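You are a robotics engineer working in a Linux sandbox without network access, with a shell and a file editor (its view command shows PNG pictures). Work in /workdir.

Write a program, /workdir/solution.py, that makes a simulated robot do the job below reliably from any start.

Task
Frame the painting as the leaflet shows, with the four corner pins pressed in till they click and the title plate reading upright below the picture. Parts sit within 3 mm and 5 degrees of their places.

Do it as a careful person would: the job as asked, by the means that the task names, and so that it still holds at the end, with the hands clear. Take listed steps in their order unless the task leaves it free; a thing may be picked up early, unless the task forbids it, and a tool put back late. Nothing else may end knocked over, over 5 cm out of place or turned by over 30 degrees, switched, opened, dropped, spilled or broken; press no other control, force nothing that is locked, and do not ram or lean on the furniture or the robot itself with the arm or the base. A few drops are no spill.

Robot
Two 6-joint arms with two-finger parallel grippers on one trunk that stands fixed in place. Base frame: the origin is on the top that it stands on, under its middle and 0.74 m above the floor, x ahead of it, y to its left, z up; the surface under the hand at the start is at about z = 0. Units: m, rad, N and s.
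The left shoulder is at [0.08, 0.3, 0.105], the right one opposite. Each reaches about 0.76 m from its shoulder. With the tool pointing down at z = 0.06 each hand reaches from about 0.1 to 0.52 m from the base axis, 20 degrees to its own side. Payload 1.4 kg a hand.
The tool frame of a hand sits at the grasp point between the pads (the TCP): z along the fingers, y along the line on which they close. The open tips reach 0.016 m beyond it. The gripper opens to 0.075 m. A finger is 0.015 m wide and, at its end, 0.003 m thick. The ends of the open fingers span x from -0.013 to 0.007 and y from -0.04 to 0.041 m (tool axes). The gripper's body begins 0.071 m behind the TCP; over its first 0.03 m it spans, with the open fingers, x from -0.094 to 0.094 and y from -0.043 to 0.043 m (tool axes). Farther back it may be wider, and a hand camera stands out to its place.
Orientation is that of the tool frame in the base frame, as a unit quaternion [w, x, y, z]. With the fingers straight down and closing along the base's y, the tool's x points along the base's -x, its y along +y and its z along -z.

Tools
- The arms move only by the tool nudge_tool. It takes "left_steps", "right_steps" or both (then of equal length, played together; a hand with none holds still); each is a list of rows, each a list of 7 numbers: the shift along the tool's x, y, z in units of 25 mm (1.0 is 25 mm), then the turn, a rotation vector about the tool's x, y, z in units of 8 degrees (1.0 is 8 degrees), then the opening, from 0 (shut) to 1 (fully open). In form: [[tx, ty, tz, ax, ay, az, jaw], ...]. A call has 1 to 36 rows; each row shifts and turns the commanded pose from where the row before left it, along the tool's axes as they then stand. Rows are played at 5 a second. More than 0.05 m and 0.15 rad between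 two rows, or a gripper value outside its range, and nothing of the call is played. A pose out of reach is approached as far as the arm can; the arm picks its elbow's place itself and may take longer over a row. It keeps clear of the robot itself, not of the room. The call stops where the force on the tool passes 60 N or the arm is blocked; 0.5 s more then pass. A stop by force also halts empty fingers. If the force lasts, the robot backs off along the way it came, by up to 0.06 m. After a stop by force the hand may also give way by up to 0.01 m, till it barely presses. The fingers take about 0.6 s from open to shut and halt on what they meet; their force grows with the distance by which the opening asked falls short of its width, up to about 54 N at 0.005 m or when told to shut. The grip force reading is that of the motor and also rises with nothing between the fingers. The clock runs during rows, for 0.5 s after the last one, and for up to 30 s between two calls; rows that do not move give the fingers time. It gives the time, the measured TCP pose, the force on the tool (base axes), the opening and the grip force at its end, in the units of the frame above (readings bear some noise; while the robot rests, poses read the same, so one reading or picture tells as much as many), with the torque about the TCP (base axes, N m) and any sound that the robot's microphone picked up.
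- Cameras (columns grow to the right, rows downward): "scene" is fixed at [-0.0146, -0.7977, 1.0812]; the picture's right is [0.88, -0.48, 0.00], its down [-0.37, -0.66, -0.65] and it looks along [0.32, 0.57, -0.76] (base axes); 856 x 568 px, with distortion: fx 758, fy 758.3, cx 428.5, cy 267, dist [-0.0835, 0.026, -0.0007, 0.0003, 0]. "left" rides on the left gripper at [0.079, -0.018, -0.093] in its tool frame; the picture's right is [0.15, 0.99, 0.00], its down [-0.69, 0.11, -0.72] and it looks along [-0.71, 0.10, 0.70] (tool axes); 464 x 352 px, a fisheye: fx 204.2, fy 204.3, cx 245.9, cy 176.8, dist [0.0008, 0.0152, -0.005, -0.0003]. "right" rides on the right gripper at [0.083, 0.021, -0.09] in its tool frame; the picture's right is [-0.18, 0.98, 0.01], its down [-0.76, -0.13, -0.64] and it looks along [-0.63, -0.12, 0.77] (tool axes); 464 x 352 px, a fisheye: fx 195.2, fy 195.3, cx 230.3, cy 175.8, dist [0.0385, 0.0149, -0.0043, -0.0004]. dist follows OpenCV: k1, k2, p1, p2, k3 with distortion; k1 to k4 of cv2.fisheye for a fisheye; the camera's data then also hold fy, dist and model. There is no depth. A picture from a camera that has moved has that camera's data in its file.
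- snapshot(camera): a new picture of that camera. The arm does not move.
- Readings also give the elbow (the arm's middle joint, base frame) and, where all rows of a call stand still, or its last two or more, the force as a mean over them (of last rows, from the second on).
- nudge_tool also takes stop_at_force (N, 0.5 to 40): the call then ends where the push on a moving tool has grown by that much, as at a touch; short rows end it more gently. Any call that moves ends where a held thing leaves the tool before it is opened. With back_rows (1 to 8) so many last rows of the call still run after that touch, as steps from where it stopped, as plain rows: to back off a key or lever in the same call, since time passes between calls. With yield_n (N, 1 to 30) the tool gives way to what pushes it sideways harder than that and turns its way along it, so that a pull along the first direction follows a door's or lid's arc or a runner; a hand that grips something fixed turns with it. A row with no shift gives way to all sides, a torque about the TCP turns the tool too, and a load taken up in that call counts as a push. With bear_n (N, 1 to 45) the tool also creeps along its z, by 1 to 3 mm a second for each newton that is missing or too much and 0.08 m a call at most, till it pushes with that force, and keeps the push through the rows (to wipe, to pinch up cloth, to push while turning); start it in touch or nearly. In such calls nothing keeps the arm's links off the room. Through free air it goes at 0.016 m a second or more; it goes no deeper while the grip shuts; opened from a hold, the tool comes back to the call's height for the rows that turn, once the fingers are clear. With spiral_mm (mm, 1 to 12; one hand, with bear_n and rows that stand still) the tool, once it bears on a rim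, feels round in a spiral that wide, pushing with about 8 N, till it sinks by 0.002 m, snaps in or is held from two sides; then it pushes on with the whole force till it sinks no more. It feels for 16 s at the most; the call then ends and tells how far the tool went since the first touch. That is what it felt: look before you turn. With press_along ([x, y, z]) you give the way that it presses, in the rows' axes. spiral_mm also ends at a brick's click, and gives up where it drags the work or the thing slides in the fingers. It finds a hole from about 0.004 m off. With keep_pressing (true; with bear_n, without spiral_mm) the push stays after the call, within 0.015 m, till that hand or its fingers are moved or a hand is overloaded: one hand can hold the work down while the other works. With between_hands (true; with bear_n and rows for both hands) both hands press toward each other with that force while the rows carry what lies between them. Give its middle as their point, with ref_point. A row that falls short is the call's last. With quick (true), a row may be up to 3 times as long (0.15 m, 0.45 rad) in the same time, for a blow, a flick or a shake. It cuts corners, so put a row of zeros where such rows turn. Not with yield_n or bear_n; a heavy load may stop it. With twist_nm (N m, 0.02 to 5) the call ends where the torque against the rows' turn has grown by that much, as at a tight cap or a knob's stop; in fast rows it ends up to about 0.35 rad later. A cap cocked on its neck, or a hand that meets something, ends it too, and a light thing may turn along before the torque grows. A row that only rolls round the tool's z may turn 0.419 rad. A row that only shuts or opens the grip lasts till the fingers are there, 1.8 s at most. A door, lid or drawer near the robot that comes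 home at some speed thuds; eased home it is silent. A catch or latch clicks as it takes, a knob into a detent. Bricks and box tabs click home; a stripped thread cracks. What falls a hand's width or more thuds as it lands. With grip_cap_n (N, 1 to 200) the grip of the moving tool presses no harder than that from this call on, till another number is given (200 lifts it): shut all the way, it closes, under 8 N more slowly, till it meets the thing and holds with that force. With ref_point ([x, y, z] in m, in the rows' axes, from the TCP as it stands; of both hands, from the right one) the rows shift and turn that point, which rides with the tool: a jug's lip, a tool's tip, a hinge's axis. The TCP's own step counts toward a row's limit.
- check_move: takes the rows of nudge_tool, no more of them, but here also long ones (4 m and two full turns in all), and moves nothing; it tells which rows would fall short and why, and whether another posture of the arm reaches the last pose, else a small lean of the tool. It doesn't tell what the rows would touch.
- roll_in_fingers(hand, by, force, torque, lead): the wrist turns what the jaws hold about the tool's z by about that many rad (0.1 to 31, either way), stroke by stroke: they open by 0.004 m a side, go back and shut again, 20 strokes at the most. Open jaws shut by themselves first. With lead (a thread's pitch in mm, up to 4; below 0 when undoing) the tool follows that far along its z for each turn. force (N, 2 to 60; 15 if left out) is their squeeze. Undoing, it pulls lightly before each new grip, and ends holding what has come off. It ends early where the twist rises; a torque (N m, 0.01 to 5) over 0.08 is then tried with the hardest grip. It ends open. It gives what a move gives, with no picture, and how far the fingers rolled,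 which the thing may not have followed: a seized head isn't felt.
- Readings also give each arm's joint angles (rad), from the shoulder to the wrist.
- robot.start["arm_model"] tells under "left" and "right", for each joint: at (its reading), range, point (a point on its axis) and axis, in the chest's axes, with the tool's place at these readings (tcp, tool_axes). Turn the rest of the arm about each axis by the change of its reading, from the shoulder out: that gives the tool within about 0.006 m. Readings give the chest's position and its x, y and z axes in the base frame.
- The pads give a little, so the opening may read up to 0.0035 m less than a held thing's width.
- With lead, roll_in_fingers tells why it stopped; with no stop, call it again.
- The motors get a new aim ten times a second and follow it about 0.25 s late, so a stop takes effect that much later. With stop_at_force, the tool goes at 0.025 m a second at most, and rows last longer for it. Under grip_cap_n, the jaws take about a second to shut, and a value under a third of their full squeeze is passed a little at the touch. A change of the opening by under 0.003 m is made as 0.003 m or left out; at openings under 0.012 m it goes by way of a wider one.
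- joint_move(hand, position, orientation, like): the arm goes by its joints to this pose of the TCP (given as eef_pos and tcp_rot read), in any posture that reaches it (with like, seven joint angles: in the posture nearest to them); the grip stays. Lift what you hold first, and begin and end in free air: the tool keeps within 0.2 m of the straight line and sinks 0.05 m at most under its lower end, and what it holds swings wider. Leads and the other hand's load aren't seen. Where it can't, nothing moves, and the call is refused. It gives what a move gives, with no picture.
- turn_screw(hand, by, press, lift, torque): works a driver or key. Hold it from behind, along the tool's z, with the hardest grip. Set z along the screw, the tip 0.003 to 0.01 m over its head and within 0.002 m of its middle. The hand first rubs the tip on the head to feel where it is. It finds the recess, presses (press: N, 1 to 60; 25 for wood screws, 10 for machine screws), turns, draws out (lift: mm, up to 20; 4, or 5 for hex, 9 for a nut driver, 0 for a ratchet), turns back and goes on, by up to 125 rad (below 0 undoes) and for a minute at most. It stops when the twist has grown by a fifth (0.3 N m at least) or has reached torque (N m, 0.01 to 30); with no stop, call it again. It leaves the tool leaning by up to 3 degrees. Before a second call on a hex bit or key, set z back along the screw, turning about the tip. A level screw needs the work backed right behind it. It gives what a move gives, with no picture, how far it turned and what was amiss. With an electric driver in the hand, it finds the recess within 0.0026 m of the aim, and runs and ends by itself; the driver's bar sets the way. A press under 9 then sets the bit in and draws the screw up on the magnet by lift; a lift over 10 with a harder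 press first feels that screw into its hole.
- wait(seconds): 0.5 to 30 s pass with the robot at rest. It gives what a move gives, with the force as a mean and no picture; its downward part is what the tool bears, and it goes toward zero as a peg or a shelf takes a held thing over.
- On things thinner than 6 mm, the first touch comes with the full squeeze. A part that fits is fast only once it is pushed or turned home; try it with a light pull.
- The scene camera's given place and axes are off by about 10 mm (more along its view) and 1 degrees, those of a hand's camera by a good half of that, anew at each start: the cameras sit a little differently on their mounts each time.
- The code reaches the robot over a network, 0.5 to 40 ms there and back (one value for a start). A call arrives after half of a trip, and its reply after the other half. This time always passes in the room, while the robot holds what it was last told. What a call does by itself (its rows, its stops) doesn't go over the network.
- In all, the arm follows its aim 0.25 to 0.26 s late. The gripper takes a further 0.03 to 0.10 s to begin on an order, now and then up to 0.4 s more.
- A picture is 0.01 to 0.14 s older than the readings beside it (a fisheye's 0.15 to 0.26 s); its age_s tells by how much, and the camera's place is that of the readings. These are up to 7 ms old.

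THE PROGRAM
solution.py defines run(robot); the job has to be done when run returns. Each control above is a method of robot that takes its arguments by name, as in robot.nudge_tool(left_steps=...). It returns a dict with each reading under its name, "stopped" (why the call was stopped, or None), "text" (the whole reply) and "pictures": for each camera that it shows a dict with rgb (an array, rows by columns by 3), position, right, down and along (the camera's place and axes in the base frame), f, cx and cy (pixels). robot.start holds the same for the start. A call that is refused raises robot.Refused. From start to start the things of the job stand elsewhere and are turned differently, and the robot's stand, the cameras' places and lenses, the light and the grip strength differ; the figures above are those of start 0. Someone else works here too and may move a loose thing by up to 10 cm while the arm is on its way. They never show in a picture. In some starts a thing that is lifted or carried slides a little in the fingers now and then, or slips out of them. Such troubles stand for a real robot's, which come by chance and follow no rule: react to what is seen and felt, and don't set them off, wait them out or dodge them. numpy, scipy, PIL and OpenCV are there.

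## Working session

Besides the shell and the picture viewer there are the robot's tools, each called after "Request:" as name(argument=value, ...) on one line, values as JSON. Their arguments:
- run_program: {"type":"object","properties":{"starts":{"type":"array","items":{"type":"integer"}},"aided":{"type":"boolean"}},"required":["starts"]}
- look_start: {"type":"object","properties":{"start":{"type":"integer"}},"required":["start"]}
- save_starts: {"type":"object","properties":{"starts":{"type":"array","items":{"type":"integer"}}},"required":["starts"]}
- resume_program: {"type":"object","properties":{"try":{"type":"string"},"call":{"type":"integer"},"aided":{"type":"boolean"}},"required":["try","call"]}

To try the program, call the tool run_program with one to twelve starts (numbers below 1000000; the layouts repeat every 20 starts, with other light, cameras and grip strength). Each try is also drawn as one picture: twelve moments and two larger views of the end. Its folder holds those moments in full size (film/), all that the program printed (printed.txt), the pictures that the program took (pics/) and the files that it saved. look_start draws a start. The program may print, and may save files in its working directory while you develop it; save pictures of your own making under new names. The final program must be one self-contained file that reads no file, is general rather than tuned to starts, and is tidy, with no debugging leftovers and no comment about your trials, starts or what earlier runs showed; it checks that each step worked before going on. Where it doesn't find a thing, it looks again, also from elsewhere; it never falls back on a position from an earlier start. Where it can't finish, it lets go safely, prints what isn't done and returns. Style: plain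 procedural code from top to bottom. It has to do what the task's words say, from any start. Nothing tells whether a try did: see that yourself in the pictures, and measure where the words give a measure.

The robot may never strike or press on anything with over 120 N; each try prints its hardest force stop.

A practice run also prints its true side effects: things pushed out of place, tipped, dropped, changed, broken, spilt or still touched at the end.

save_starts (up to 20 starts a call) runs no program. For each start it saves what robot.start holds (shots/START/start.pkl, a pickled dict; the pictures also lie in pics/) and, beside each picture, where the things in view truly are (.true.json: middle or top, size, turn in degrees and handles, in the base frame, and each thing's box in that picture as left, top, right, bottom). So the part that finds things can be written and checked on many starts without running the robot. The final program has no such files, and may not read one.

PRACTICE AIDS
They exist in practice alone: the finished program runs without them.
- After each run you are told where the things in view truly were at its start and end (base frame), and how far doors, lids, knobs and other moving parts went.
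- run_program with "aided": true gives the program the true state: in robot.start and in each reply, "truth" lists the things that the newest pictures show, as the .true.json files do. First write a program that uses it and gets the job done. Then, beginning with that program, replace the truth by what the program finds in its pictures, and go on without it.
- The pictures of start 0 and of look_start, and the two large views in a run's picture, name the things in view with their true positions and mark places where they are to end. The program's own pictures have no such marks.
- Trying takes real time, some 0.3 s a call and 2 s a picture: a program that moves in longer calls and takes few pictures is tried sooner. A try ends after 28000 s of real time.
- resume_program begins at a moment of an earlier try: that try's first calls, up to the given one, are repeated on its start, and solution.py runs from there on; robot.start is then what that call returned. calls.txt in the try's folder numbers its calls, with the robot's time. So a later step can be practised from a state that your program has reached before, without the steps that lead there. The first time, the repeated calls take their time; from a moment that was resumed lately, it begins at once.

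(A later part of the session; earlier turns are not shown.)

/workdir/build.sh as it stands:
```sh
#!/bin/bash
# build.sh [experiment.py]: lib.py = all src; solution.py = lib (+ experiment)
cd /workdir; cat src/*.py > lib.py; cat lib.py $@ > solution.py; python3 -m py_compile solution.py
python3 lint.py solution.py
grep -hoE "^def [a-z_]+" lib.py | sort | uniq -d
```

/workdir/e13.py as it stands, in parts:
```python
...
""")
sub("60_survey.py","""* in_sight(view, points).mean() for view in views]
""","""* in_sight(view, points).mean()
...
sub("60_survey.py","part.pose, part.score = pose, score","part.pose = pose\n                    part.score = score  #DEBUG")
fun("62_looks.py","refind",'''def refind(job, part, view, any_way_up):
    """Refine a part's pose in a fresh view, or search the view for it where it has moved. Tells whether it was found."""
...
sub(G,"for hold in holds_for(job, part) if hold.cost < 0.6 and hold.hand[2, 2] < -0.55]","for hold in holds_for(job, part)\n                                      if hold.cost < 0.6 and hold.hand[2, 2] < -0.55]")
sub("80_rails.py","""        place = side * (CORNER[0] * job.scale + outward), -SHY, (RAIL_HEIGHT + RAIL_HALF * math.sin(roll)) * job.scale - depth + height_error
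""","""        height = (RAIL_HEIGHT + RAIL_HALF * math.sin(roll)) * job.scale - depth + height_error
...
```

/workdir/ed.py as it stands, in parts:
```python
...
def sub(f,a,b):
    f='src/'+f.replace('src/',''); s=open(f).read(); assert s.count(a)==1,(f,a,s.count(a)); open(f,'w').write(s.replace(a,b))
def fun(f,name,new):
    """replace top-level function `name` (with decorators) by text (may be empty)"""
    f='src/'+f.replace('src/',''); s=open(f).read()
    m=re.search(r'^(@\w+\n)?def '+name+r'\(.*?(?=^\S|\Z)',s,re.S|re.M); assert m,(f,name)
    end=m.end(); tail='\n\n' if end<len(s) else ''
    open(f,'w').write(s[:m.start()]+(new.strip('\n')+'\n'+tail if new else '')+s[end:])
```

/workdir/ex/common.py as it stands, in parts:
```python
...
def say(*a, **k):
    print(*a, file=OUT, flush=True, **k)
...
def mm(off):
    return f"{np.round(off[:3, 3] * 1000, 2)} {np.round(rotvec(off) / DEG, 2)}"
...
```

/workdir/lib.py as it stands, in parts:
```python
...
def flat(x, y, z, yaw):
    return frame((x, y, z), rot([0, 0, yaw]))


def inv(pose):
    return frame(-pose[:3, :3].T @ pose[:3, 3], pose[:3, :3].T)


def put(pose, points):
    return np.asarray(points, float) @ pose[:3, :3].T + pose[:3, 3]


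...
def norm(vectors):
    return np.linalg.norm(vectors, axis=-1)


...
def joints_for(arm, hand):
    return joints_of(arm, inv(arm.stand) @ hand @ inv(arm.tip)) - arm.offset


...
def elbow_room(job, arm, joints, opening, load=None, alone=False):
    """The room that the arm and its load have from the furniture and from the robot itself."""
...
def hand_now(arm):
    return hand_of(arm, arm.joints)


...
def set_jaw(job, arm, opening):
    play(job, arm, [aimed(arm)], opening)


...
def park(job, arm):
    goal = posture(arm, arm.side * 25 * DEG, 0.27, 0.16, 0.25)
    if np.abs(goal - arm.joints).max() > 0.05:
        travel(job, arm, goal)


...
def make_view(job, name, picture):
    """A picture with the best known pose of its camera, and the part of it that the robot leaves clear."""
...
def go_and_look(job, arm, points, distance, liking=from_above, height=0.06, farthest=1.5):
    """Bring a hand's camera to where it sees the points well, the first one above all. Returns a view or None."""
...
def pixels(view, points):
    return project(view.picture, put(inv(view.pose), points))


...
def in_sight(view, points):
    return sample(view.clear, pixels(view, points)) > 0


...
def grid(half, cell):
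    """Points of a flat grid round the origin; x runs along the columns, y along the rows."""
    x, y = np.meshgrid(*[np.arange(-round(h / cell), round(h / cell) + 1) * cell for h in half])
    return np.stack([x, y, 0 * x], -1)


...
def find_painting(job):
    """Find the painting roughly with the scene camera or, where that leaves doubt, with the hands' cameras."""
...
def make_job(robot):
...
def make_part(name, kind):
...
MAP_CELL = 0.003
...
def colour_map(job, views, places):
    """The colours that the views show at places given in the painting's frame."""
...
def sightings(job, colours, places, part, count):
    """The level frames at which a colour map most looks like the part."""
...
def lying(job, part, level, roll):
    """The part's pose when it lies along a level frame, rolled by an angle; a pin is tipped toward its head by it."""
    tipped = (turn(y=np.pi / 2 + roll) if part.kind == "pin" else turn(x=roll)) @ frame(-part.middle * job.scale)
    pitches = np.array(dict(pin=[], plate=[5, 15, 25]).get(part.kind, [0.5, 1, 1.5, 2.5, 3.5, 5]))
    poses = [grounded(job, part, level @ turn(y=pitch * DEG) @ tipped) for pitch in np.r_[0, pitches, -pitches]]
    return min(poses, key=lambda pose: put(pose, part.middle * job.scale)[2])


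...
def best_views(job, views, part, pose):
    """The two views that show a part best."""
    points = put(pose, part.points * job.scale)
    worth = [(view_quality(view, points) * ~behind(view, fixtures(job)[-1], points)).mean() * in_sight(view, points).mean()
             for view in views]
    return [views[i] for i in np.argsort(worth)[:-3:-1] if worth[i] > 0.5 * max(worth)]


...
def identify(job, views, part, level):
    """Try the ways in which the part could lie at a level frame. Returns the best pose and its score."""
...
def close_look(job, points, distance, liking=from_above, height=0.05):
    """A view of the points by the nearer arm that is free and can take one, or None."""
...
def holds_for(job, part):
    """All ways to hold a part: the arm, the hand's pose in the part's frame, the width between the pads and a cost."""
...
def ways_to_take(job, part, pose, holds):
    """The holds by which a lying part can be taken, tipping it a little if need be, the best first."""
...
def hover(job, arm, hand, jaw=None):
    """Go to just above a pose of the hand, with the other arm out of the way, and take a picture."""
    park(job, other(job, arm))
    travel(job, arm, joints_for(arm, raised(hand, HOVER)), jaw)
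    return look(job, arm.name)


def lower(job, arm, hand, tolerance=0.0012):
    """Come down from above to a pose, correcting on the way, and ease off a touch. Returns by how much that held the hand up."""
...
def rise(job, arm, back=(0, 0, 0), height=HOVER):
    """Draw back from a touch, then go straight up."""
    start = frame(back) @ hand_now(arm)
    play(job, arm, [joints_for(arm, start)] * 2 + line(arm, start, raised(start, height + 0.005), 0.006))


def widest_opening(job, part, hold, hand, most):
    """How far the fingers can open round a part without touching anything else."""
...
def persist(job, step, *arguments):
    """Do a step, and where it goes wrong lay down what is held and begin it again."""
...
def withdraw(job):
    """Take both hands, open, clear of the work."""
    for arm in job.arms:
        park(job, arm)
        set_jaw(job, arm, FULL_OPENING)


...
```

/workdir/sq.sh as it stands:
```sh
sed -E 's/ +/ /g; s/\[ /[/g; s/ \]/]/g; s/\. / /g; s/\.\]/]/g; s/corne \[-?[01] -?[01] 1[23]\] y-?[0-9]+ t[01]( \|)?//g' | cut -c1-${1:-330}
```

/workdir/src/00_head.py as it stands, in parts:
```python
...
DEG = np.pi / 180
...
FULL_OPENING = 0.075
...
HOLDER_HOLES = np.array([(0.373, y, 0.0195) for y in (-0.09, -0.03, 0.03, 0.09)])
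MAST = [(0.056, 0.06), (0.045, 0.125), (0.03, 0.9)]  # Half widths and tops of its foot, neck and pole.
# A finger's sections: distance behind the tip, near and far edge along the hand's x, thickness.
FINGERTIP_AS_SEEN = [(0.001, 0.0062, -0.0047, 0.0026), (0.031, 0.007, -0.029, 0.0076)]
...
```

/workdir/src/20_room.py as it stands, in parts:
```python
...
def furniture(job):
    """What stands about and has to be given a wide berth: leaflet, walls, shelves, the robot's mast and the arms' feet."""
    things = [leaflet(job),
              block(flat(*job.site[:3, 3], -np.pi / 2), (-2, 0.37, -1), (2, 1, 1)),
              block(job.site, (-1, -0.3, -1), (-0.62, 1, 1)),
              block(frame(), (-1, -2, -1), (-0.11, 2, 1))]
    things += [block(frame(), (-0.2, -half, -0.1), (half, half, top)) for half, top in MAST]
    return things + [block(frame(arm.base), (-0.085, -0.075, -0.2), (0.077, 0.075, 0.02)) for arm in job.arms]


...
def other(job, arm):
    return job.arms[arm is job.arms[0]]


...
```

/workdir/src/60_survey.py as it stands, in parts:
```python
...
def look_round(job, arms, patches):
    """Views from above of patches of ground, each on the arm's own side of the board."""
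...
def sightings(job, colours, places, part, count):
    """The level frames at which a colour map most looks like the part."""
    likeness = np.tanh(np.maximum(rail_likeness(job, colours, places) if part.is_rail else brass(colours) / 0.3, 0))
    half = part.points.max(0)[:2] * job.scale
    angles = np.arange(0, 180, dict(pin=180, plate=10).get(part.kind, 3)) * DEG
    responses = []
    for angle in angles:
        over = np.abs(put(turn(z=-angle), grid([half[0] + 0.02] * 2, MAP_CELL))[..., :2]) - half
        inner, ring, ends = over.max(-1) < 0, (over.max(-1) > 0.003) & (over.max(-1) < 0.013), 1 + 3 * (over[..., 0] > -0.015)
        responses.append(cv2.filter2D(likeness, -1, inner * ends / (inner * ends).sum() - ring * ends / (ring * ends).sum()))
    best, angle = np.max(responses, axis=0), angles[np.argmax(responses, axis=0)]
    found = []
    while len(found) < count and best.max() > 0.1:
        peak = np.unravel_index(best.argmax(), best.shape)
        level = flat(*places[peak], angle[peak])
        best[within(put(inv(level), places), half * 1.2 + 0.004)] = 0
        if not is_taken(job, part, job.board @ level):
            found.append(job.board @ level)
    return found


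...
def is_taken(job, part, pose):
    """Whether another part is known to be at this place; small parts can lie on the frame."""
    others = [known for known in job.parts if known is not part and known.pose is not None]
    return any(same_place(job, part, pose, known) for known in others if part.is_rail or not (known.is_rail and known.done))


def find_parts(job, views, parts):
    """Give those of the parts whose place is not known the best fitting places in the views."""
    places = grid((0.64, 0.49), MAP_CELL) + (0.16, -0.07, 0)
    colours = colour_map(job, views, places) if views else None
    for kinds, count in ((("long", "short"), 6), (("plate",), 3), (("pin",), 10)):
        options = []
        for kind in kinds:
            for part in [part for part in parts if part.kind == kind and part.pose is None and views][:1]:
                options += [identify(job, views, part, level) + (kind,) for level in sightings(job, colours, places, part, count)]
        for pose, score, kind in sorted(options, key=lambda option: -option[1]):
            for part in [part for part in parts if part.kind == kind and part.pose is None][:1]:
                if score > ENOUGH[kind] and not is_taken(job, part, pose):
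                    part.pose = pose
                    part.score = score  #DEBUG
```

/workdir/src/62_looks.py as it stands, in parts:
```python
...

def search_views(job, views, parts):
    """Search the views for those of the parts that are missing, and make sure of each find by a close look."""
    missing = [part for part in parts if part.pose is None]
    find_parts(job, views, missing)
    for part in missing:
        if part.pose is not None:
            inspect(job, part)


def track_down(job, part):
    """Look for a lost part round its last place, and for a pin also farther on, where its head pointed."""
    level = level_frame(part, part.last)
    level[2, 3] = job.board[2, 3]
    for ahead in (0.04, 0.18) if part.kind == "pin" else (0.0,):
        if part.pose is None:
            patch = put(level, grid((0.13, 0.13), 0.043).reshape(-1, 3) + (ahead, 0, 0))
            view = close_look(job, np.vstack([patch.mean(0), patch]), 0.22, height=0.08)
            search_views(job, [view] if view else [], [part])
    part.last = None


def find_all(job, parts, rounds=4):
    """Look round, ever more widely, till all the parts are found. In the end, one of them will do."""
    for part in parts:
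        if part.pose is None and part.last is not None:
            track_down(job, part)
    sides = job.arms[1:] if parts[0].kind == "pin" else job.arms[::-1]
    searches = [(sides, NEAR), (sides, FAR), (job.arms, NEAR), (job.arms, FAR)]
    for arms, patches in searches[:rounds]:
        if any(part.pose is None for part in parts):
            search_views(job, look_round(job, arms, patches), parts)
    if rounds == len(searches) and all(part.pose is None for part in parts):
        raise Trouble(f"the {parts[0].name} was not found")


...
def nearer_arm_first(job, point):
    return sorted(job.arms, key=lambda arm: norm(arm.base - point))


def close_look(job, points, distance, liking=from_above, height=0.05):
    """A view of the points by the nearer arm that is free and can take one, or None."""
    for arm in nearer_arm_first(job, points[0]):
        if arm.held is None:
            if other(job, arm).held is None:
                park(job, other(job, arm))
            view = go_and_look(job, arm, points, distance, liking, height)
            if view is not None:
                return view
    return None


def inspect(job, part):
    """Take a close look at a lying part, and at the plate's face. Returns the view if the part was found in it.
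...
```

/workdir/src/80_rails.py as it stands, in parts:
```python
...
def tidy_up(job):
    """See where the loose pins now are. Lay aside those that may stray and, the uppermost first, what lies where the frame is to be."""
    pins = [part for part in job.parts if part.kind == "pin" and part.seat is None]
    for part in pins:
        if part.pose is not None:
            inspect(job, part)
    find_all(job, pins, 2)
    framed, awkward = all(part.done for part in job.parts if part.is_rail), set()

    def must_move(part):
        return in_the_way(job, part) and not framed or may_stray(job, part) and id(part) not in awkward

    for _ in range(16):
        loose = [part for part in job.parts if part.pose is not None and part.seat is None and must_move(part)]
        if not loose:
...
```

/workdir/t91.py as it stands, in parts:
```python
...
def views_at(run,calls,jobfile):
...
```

```bash
cd /workdir && cat > ex/p10.py <<'E'
def main(robot):
    job = make_job(robot)
    find_painting(job); persist(job, calibrate); persist(job, survey)
    part = make_part("corner pin", "pin")
    for x, y in ((0.1, 0.02), (0.085, -0.01), (0.065, 0.04), (0.06, -0.06), (0.03, 0.09), (0.02, -0.09), (0.0, 0.09), (-0.03, -0.12), (-0.069, -0.206), (-0.05, 0.13), (0.068, 0)):
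        for yaw in (0, 60, 120):
            try:
                part.pose = lying(job, part, flat(x, y, 0, yaw * DEG), 0)
                ways = ways_to_take(job, part, part.pose, holds_for(job, part))
                if not ways: say(x, y, yaw, "none"); continue
                cost, hold, start = ways[0]; arm = hold.arm; hand = start @ hold.hand
                if yaw == 0:
                    v = close_look(job, put(part.pose, np.vstack([part.middle, part.points[::5]])), 0.15); say("   look", v and v.arm.name, v and v.arm.joints)
                hover(job, arm, hand, FULL_OPENING)
                o = arm.opening
                set_jaw(job, arm, widest_opening(job, part, hold, hand, 0.026))
                up = lower(job, arm, hand)
                say(x, y, yaw, arm.name, round(cost, 1), o, round(elbow_room(job, arm, arm.joints, arm.opening), 3), mm(inv(hand_now(arm)) @ hand), arm.force, up)
                rise(job, arm)
                park(job, arm)
            except Trouble as t:
                say(x, y, yaw, "TROUBLE", t)
    withdraw(job)
E
./build.sh ex/common.py ex/p10.py
```

```text
(no output)
```

Request:
run_program(starts=[309])

```text
start 309: the program ran to its end; ended at 936 s after 366 calls; force stops 0; side effects: none; picture: runs/073_start309/film.png
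truly, at the start (base frame, m): drilled frame rail middle [0.383, 0.301, 0.01], turned 170.0 degrees; long frame rail middle [0.389, 0.21, 0.01], turned 177.0 degrees; short frame rail middle [0.369, -0.232, 0.01], turned 177.0 degrees; short frame rail middle [0.46, -0.347, 0.01], turned -179.0 degrees; title plate middle [0.435, 0.359, 0.012], turned -18.0 degrees; corner pin middle [0.378, -0.42, 0.009], turned -75.0 degrees; corner pin middle [0.233, -0.378, 0.009], turned -103.0 degrees; corner pin middle [0.562, -0.424, 0.006], turned -170.0 degrees; corner pin middle [0.256, -0.189, 0.009], turned -94.0 degrees; framing board middle [0.379, -0.016, 0.014], turned -93.0 degrees; mounted painting middle [0.379, -0.016, 0.007], turned -93.0 degrees; framing leaflet middle [0.642, -0.028, 0.125], turned -93.0 degrees
truly, at the end (base frame, m): drilled frame rail middle [0.383, 0.301, 0.01], turned 170.0 degrees; long frame rail middle [0.389, 0.21, 0.01], turned 177.0 degrees; short frame rail middle [0.369, -0.232, 0.01], turned 177.0 degrees; short frame rail middle [0.46, -0.347, 0.01], turned -179.0 degrees; corner pin middle [0.378, -0.42, 0.009], turned -75.0 degrees; corner pin middle [0.233, -0.378, 0.009], turned -103.0 degrees; corner pin middle [0.562, -0.424, 0.006], turned -170.0 degrees; corner pin middle [0.256, -0.189, 0.009], turned -94.0 degrees; framing board middle [0.379, -0.016, 0.014], turned -93.0 degrees; mounted painting middle [0.379, -0.016, 0.007], turned -93.0 degrees
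```

```bash
cd /workdir && cat runs/073_start309/out.txt | bash sq.sh 200
```

```text
calibrated 20 0.9899 [0.6 0.6 0.5 0.5 0.5 0.6] [True, True]
=== MARK calibrate call 45 t 92.3 real 54 cpu 13
=== MARK survey call 68 t 157.4 real 95 cpu 27
 look left [-1.2099 0.368 1.3687 -1.5261 0.3123 0.5639]
0.1 0.02 0 left 1.7 0.0751 0.013 [-0.31 -0.51 1.17] [0.3 -0.15 -0.05] [-0.68 0.42 1.7] 0.0
0.1 0.02 60 left 2.3 0.065 0.008 [-0.52 0.31 0.32] [-0.38 -0.11 -0.06] [-0.03 1.52 5.18] 0.0
0.1 0.02 120 left 1.2 0.0751 0.009 [0.26 0.27 1.4] [0.2 -0.01 0] [-0.01 0.6 1.78] 0.0
 look right [0.9771 0.2359 1.549 -1.7685 0.1818 -1.164]
0.085 -0.01 0 right 1.7 0.0751 0.006 [-1.12 -0.34 0.77] [0.12 -0.52 0.13] [-1.85 -3.82 3.14] 0.0
0.085 -0.01 60 right 3.5 0.045 0.004 [-1.84 -1.48 1.54] [0.5 -0.9 -0.42] [-0.71 -4.43 4.26] 0.0014965524858202772
0.085 -0.01 120 left 3.5 0.0551 0.006 [0.28 0.38 1.21] [0.09 -0.09 -0.05] [-0.15 1.12 1.85] 0.0
 look left [-1.0749 -0.754 2.3727 -2.2531 -0.0417 1.4889]
0.065 0.04 0 left 3.8 0.0751 0.005 [-0.29 0.6 0.43] [-0.04 -0.02 0.11] [-0.1 0.26 1.76] 0.0
0.065 0.04 60 none
0.065 0.04 120 left 5.8 0.0419 0.004 [-0.4 0.52 0.43] [0.02 0.07 0.12] [0.06 0.32 1.71] 0.0
0.06 -0.06 0 none
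0.06 -0.06 60 right 5.2 0.0751 0.004 [-0.17 -0.18 -0.05] [-0.16 -0.04 -0.39] [0.63 0.78 1.33] 0.0
0.06 -0.06 120 right 5.4 0.0751 0.01 [0.71 0.43 0.42] [-0.09 0.14 -0.44] [0.6 -2.23 4.91] 0.0
 look left [-1.1689 -0.023 1.7927 -1.4471 0.0683 1.0789]
0.03 0.09 0 left 3.6 0.0749 0.008 [0.12 0.43 2.1] [-0.8 0.02 0.44] [-1.5 2.46 0.58] 0.0011541269240403088
0.03 0.09 60 none
0.03 0.09 120 left 2.4 0.0749 0.007 [0.36 -0.81 0.88] [0.23 -0.11 -0.06] [0.37 0.79 4.03] 0.0
 look right [0.8131 0.0019 1.896 -1.6505 0.3628 -0.677]
0.02 -0.09 0 right 3.5 0.0747 0.008 [0.18 0.46 2.37] [0.23 -0.49 0.8] [-0.12 -0.66 6.27] 0.0020396731629753724
0.02 -0.09 60 right 2.4 0.0747 0.008 [1.09 1.74 2.21] [-0.48 0.15 0.18] [0.27 -1.64 2.39] 0.00017014136686992328
0.02 -0.09 120 right 4.3 0.0749 0.006 [0.53 0.68 0.92] [0.05 -0.15 0.01] [-0.04 -0.39 1.9] 0.0
 look left [-0.9019 -0.529 2.0657 -1.7911 -0.2777 1.1069]
0.0 0.09 0 left 3.7 0.0745 0.008 [-1.65 -0.84 2.26] [0.63 -0.47 0.22] [1.85 3.39 2.92] 0.0012573748489585436
0.0 0.09 60 none
0.0 0.09 120 left 2.4 0.0745 0.007 [0.44 -0.1 1.19] [0.2 0.16 -0.27] [-2.34 0.37 3.92] 0.0
 look right [1.1101 -0.5481 2.107 -1.8005 0.4538 -0.639]
-0.03 -0.12 0 right 1.4 0.0749 0.014 [-0.06 0.07 0.88] [0.05 0.04 -0.16] [0.9 0.59 1.79] 0.0
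-0.03 -0.12 60 right 3.9 0.0749 0.007 [-1.43 0 1.97] [-0.5 -0.37 0.03] [1.65 -2.78 -0.78] 0.0010887966490006609
-0.03 -0.12 120 right 4.6 0.0545 0.007 [0.3 -0.26 1.6] [0.06 0.11 -0.54] [-0.21 -0.09 1.63] 0.0
-0.069 -0.206 0 none
-0.069 -0.206 60 right 3.9 0.0545 0.004 [-3.39 -0.68 3.24] [-0.27 -0.91 -0.7] [4.6 2 5.88] 0.003582954323361696
-0.069 -0.206 120 none
 look left [-1.2829 -0.649 2.0477 -1.7931 -0.2497 0.9299]
 ! 327 {'left hand out of reach, approached as far as the arm can': "row 10 (row 10: the arm would meet the robot's body; short by 0.005 m and 0.035 rad)"} None
-0.05 0.13 0 TROUBLE the left arm was held up: out of reach
-0.05 0.13 60 none
-0.05 0.13 120 left 7.4 0.0751 0.014 [-0.8 1.77 2.46] [-0.18 -0.5 0.34] [0.41 -0.09 0.32] 0.002809915695749756
 look right [1.0141 0.2409 1.587 -1.5875 0.3208 -1.143]
0.068 0 0 left 3.1 0.0751 0.005 [-1.5 -0.28 0.96] [-0.06 -1.42 0.62] [0.29 2.37 6.08] 0.0
0.068 0 60 none
0.068 0 120 left 5.8 0.0419 0.005 [-0.06 0.47 1.48] [0.08 0.15 0.07] [0.28 0.44 1.86] 0.0
```

```bash
cd /workdir && cat > t95.py <<'E'
from t91 import *
def full_views(run,a,b,jobfile):
    job,vs=views_at(run,range(a,b+1),jobfile); out=[]
    for v in vs:
        pic=dict(v.picture); pic["rgb"]=cv2.imread(v.file)[...,::-1].copy()
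        v.arm.joints=joints_for(v.arm,v.pose@inv(v.arm.mount)); v.arm.opening=.075
        w=make_view(job,v.arm.name,pic); w.call=v.call; out.append(w)
    return job,out
if __name__=="__main__":
  for a,b in ((1210,1218),(1221,1235),(1432,1460),(1460,1490),(1490,1534)):
    job,vs=full_views("072_start303",a,b,"m1431.pkl")
    part=[p for p in job.parts if p.kind=="pin" and not p.done][0]
    places = grid((0.64, 0.49), MAP_CELL) + (0.16, -0.07, 0)
    col=colour_map(job,vs,places); print(a,b,len(vs))
    for level in sightings(job,col,places,part,10):
        pose,score=identify(job,vs,part,level)
        print("  ",level[:2,3],round(score,2),[round(float(norm(v.pose[:3,3]-level[:3,3])),2) for v in best_views(job,vs,part,level)],end="")
    print()
E
python3 t95.py
```

```text
1210 1218 5
   [ 0.397 -0.376] 0.9 [0.25, 0.3]   [-0.065 -0.21 ] 0.84 [0.44]   [ 0.173 -0.03 ] 0.86 [0.3, 0.38]   [ 0.337 -0.013] 0.67 [0.41]   [0.291 0.057] 0.62 [0.43]   [0.294 0.009] 0.22 [0.41]   [ 0.395 -0.391] 0.73 [0.26, 0.31]   [0.293 0.024] 0.52 [0.42]   [0.292 0.039] 0.43 [0.42]   [ 0.292 -0.006] 0.43 [0.4]
1221 1235 7
   [-0.061 -0.216] 0.85 [0.38]   [ 0.176 -0.036] 0.9 [0.3]   [ 0.398 -0.382] 0.88 [0.28, 0.29]   [-0.191  0.024] 0.78 [0.58]   [-0.163  0.01 ] 0.67 [0.55]   [0.343 0.165] 0.2 [0.47]   [ 0.294 -0.06 ] 0.38 [0.3, 0.27]   [ 0.289 -0.012] 0.25 [0.33, 0.3]   [ 0.346 -0.063] 0.07 [0.29, 0.27]   [ 0.29  -0.027] 0.54 [0.32, 0.29]
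1432 1460 12
   [-0.062 -0.213] 0.7 [0.45]   [0.486 0.196] 0.0 [0.32, 0.48]   [0.018 0.479] 0.56 [0.48]   [0.017 0.497] 0.65 [0.49]   [-0.012  0.475] 0.64 [0.49]   [0.341 0.147] 0.44 [0.21, 0.3]   [-0.037  0.494] 0.55 [0.52]   [-0.027  0.48 ] 0.54 [0.51]   [-0.022  0.495] 0.66 [0.51]   [ 0.352 -0.012] 0.4 [0.17]
1460 1490 13
   [ 0.346 -0.078] 0.36 [0.28, 0.35]   [ 0.292 -0.006] 0.63 [0.37]   [0.295 0.036] 0.0 [0.35]   [ 0.331 -0.082] 0.02 [0.28, 0.34]   [0.338 0.144] 0.58 [0.33, 0.45]   [ 0.316 -0.083] 0.18 [0.28, 0.33]   [0.298 0.052] 0.47 [0.34, 0.37]   [0.297 0.009] 0.4 [0.36]   [0.32 0.14] 0.37 [0.32, 0.44]   [0.297 0.067] 0.03 [0.33, 0.38]
1490 1534 20
   [-0.071 -0.201] 0.89 [0.54]   [-0.063 -0.186] 0.5 [0.52]   [ 0.334 -0.013] 0.06 [0.3, 0.32]   [0.338 0.141] 0.21 [0.3, 0.32]   [0.291 0.06 ] 0.46 [0.31, 0.29]   [ 0.352 -0.072] 0.29 [0.24, 0.28]   [0.295 0.036] 0.18 [0.3, 0.31]   [0.317 0.14 ] 0.22 [0.26, 0.31]   [ 0.298 -0.069] 0.13 [0.28, 0.29]   [0.283 0.108] 0.32 [0.34, 0.33]
```

```bash
cd /workdir && sed -n '193,204p' runs/072_start303/out.txt | bash sq.sh 100; cat > t96.py <<'E'
from t95 import *
ims=[]
for f in sorted(glob.glob("runs/072_start303/k*again.pkl")):
    job,part,vs=K(f)
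    if part.pose[0,3]<0.1:
        v=vs[0]; print(f[-14:],round(job.time),part.pose[:3,3],v.arm.name,v.pose[:3,3],pixels(v,part.pose[:3,3]),in_sight(v,part.pose[:3,3][None]))
        im=np.uint8(255*(v.picture['rgb']/255)**.7)[...,::-1].copy(); cv2.circle(im,np.int32(pixels(v,part.pose[:3,3])),12,(0,0,255),1); ims.append(im)
ims=ims[:9];W=3
cv2.imwrite('v/a.png',np.vstack([np.hstack((ims[i:i+W]+[ims[0]*0]*W)[:W]) for i in range(0,len(ims),W)]))
E
python3 t96.py | head -20
```

```text
=== MARK set_pin call 1431 t 3844.4 real 3284 cpu 701
 not at its place corner pin 0.0
TROUBLE the corner pin was not found
=== MARK set_pin call 1534 t 4159.5 real 3494 cpu 757
TROUBLE the corner pin was not found
=== MARK set_pin call 1638 t 4480.4 real 3689 cpu 806
 not at its place corner pin 0.34
TROUBLE the corner pin was not found
=== MARK set_pin call 1742 t 4798.5 real 3875 cpu 853
 not at its place corner pin 0.0
TROUBLE the corner pin was not found
=== MARK set_pin call 1846 t 5124.8 real 4054 cpu 895
k051_again.pkl 699 [ 0.073 -0.051  0.008] right [ 0.09  -0.126  0.178] [163.792  45.678] [ True]
k052_again.pkl 704 [ 0.067 -0.058  0.008] right [ 0.09  -0.126  0.178] [154.181  40.472] [ True]
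k053_again.pkl 717 [ 0.044 -0.082  0.008] right [ 0.135 -0.131  0.204] [253.708  61.325] [ True]
k054_again.pkl 722 [ 0.033 -0.091  0.008] right [ 0.135 -0.131  0.204] [246.082  50.325] [ True]
k058_again.pkl 749 [-0.011 -0.142  0.008] left [ 0.166 -0.011  0.117] [211.434  50.847] [ True]
k059_again.pkl 753 [-0.022 -0.148  0.008] left [ 0.166 -0.011  0.117] [206.715  51.115] [ True]
k174_again.pkl 5125 [0.069 0.496 0.008] left [0.074 0.495 0.163] [178.737  60.619] [ True]
k175_again.pkl 5471 [-0.118  0.471  0.008] left [-0.038  0.417  0.188] [242.4    61.469] [ True]
k180_again.pkl 6803 [-0.207  0.428  0.008] left [0.424 0.429 0.146] [435.72  246.287] [ True]
k182_again.pkl 7023 [-0.121  0.381  0.008] left [0.057 0.437 0.126] [329.074  60.304] [ True]
k185_again.pkl 7497 [0.001 0.498 0.008] left [0.005 0.468 0.163] [201.455  59.213] [ True]
k188_again.pkl 7814 [-0.124  0.125  0.008] right [ 0.315 -0.12   0.168] [447.668 155.31 ] [ True]
```

View /workdir/v/a.png

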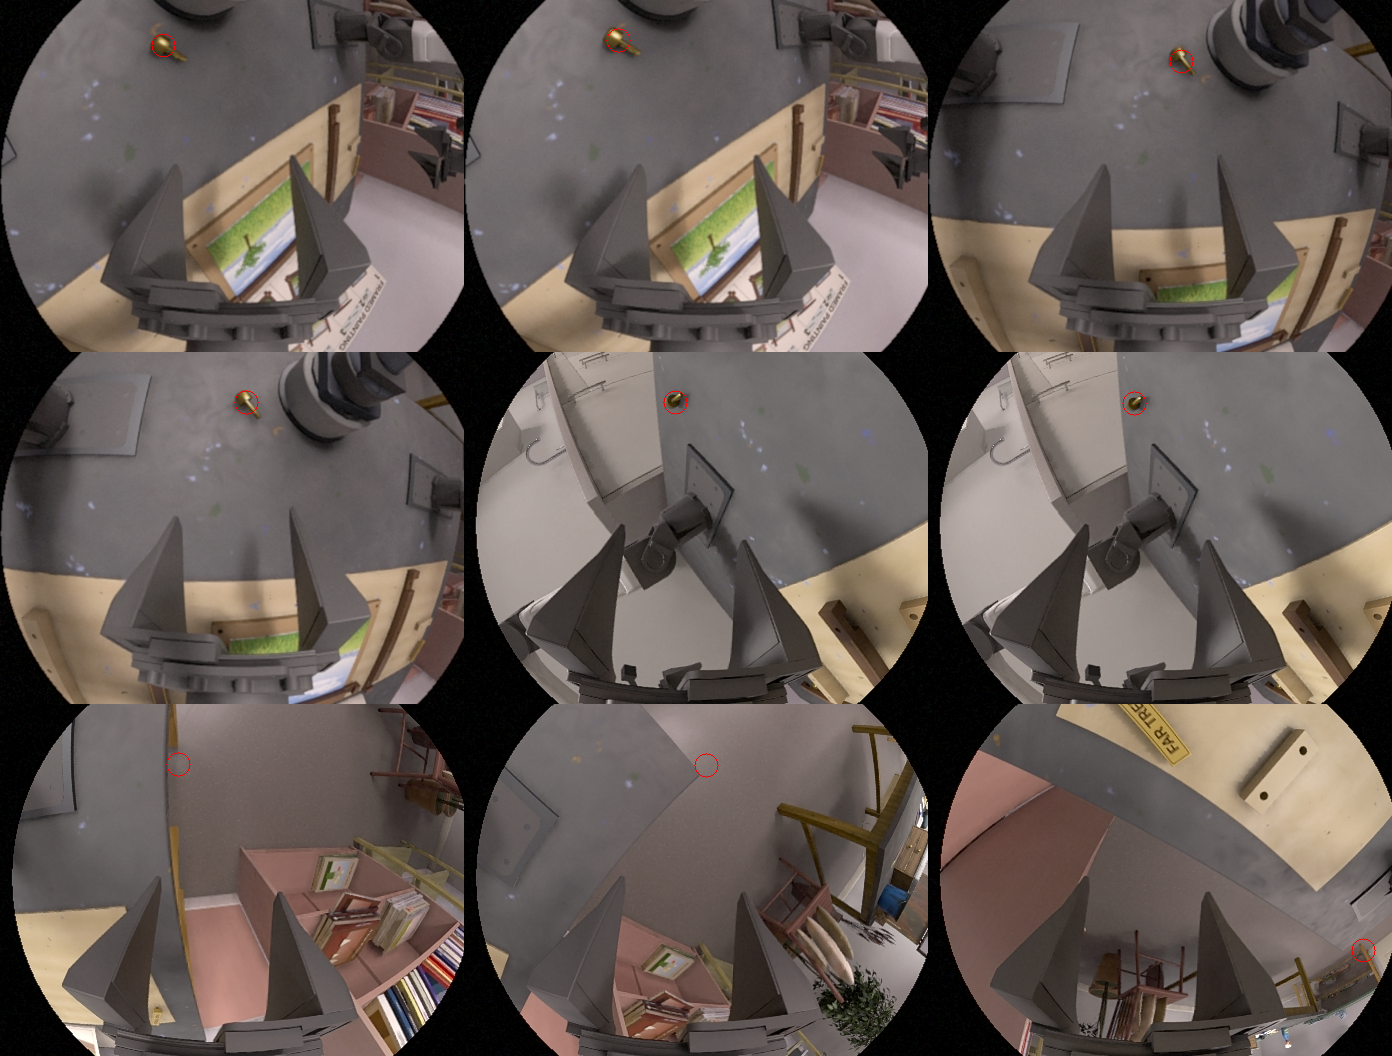

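```bash
cd /workdir && python3 - <<'E'
from ed import *
fun("62_looks.py","search_views","")
sub("62_looks.py","search_views(job, [view] if view else [], [part])","find_parts(job, [view] if view else [], [part], True)")
sub("62_looks.py","search_views(job, look_round(job, arms, patches), parts)","find_parts(job, look_round(job, arms, patches), parts, True)")
sub("60_survey.py",'''def find_parts(job, views, parts):
    """Give those of the parts whose place is not known the best fitting places in the views."""''','''def find_parts(job, views, parts, make_sure=False):
    """Give those of the parts whose place is not known the best fitting places in the views, and make sure of each if asked to."""''')
sub("60_survey.py","""                    part.score = score  #DEBUG
""","""                    part.score = score  #DEBUG
                    if make_sure:
                        inspect(job, part)
""")
sub("60_survey.py","""        if not is_taken(job, part, job.board @ level):
""","""        if not is_taken(job, part, job.board @ level) and (job.board @ level)[0, 3] > REAR:
""")
sub("20_room.py","(-0.11, 2, 1)","(REAR, 2, 1)")
sub("00_head.py","MAST = [(0.056, 0.06), (0.045, 0.125), (0.03, 0.9)]  # Half widths and tops of its foot, neck and pole.\n","")
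s=open('src/00_head.py').read().rstrip("\n")
s+="\n# Half widths and tops of the foot, neck and pole of the robot's mast, and how far back the arms may go.\nMAST, REAR = [(0.056, 0.06), (0.045, 0.125), (0.03, 0.9)], -0.11\n\n\n"
open('src/00_head.py','w').write(s)
fun("62_looks.py","close_look",'''
def close_look(job, points, distance, liking=from_above, height=0.05):
    """A view of the points by the nearer arm that is free and can take one, from farther off if need be, or None."""
    for farthest, arm in product((1.5, 2.5), nearer_arm_first(job, points[0])):
        if arm.held is None:
            if other(job, arm).held is None:
                park(job, other(job, arm))
            view = go_and_look(job, arm, points, distance, liking, height, farthest)
            if view is not None:
                return view
    return None
''')
sub("80_rails.py","""    for part in pins:
        if part.pose is not None:
            inspect(job, part)
""","""    for part in sorted(pins, key=lambda part: not part.restless):
        if part.pose is not None:
            inspect(job, part)
""")
E
git diff --no-index --stat src_072 src | tail -8; tail -c 300 src_072/00_head.py | od -c | tail -3; ./build.sh ex/common.py ex/full.py; grep -n search_views src/*; cat final.py
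```

```text
0000420   0   8   5   ,       0   .   0   0   7   ,       -   0   .   0
0000440   9   3   ,       0   .   0   2   5   )   ]  \n
0000454
import glob,re
s="".join(open(f).read() for f in sorted(glob.glob("/workdir/src/*.py")))
s="".join(l for l in s.splitlines(True) if not l.rstrip().endswith("#DEBUG"))
s=re.sub(r"\n+(# -----)",r"\n\n\n\1",s)
s=re.sub(r"\n{4,}","\n\n\n",s).rstrip("\n")+"\n"
open("/workdir/solution.py","w").write(s)bash: git: command not found
```

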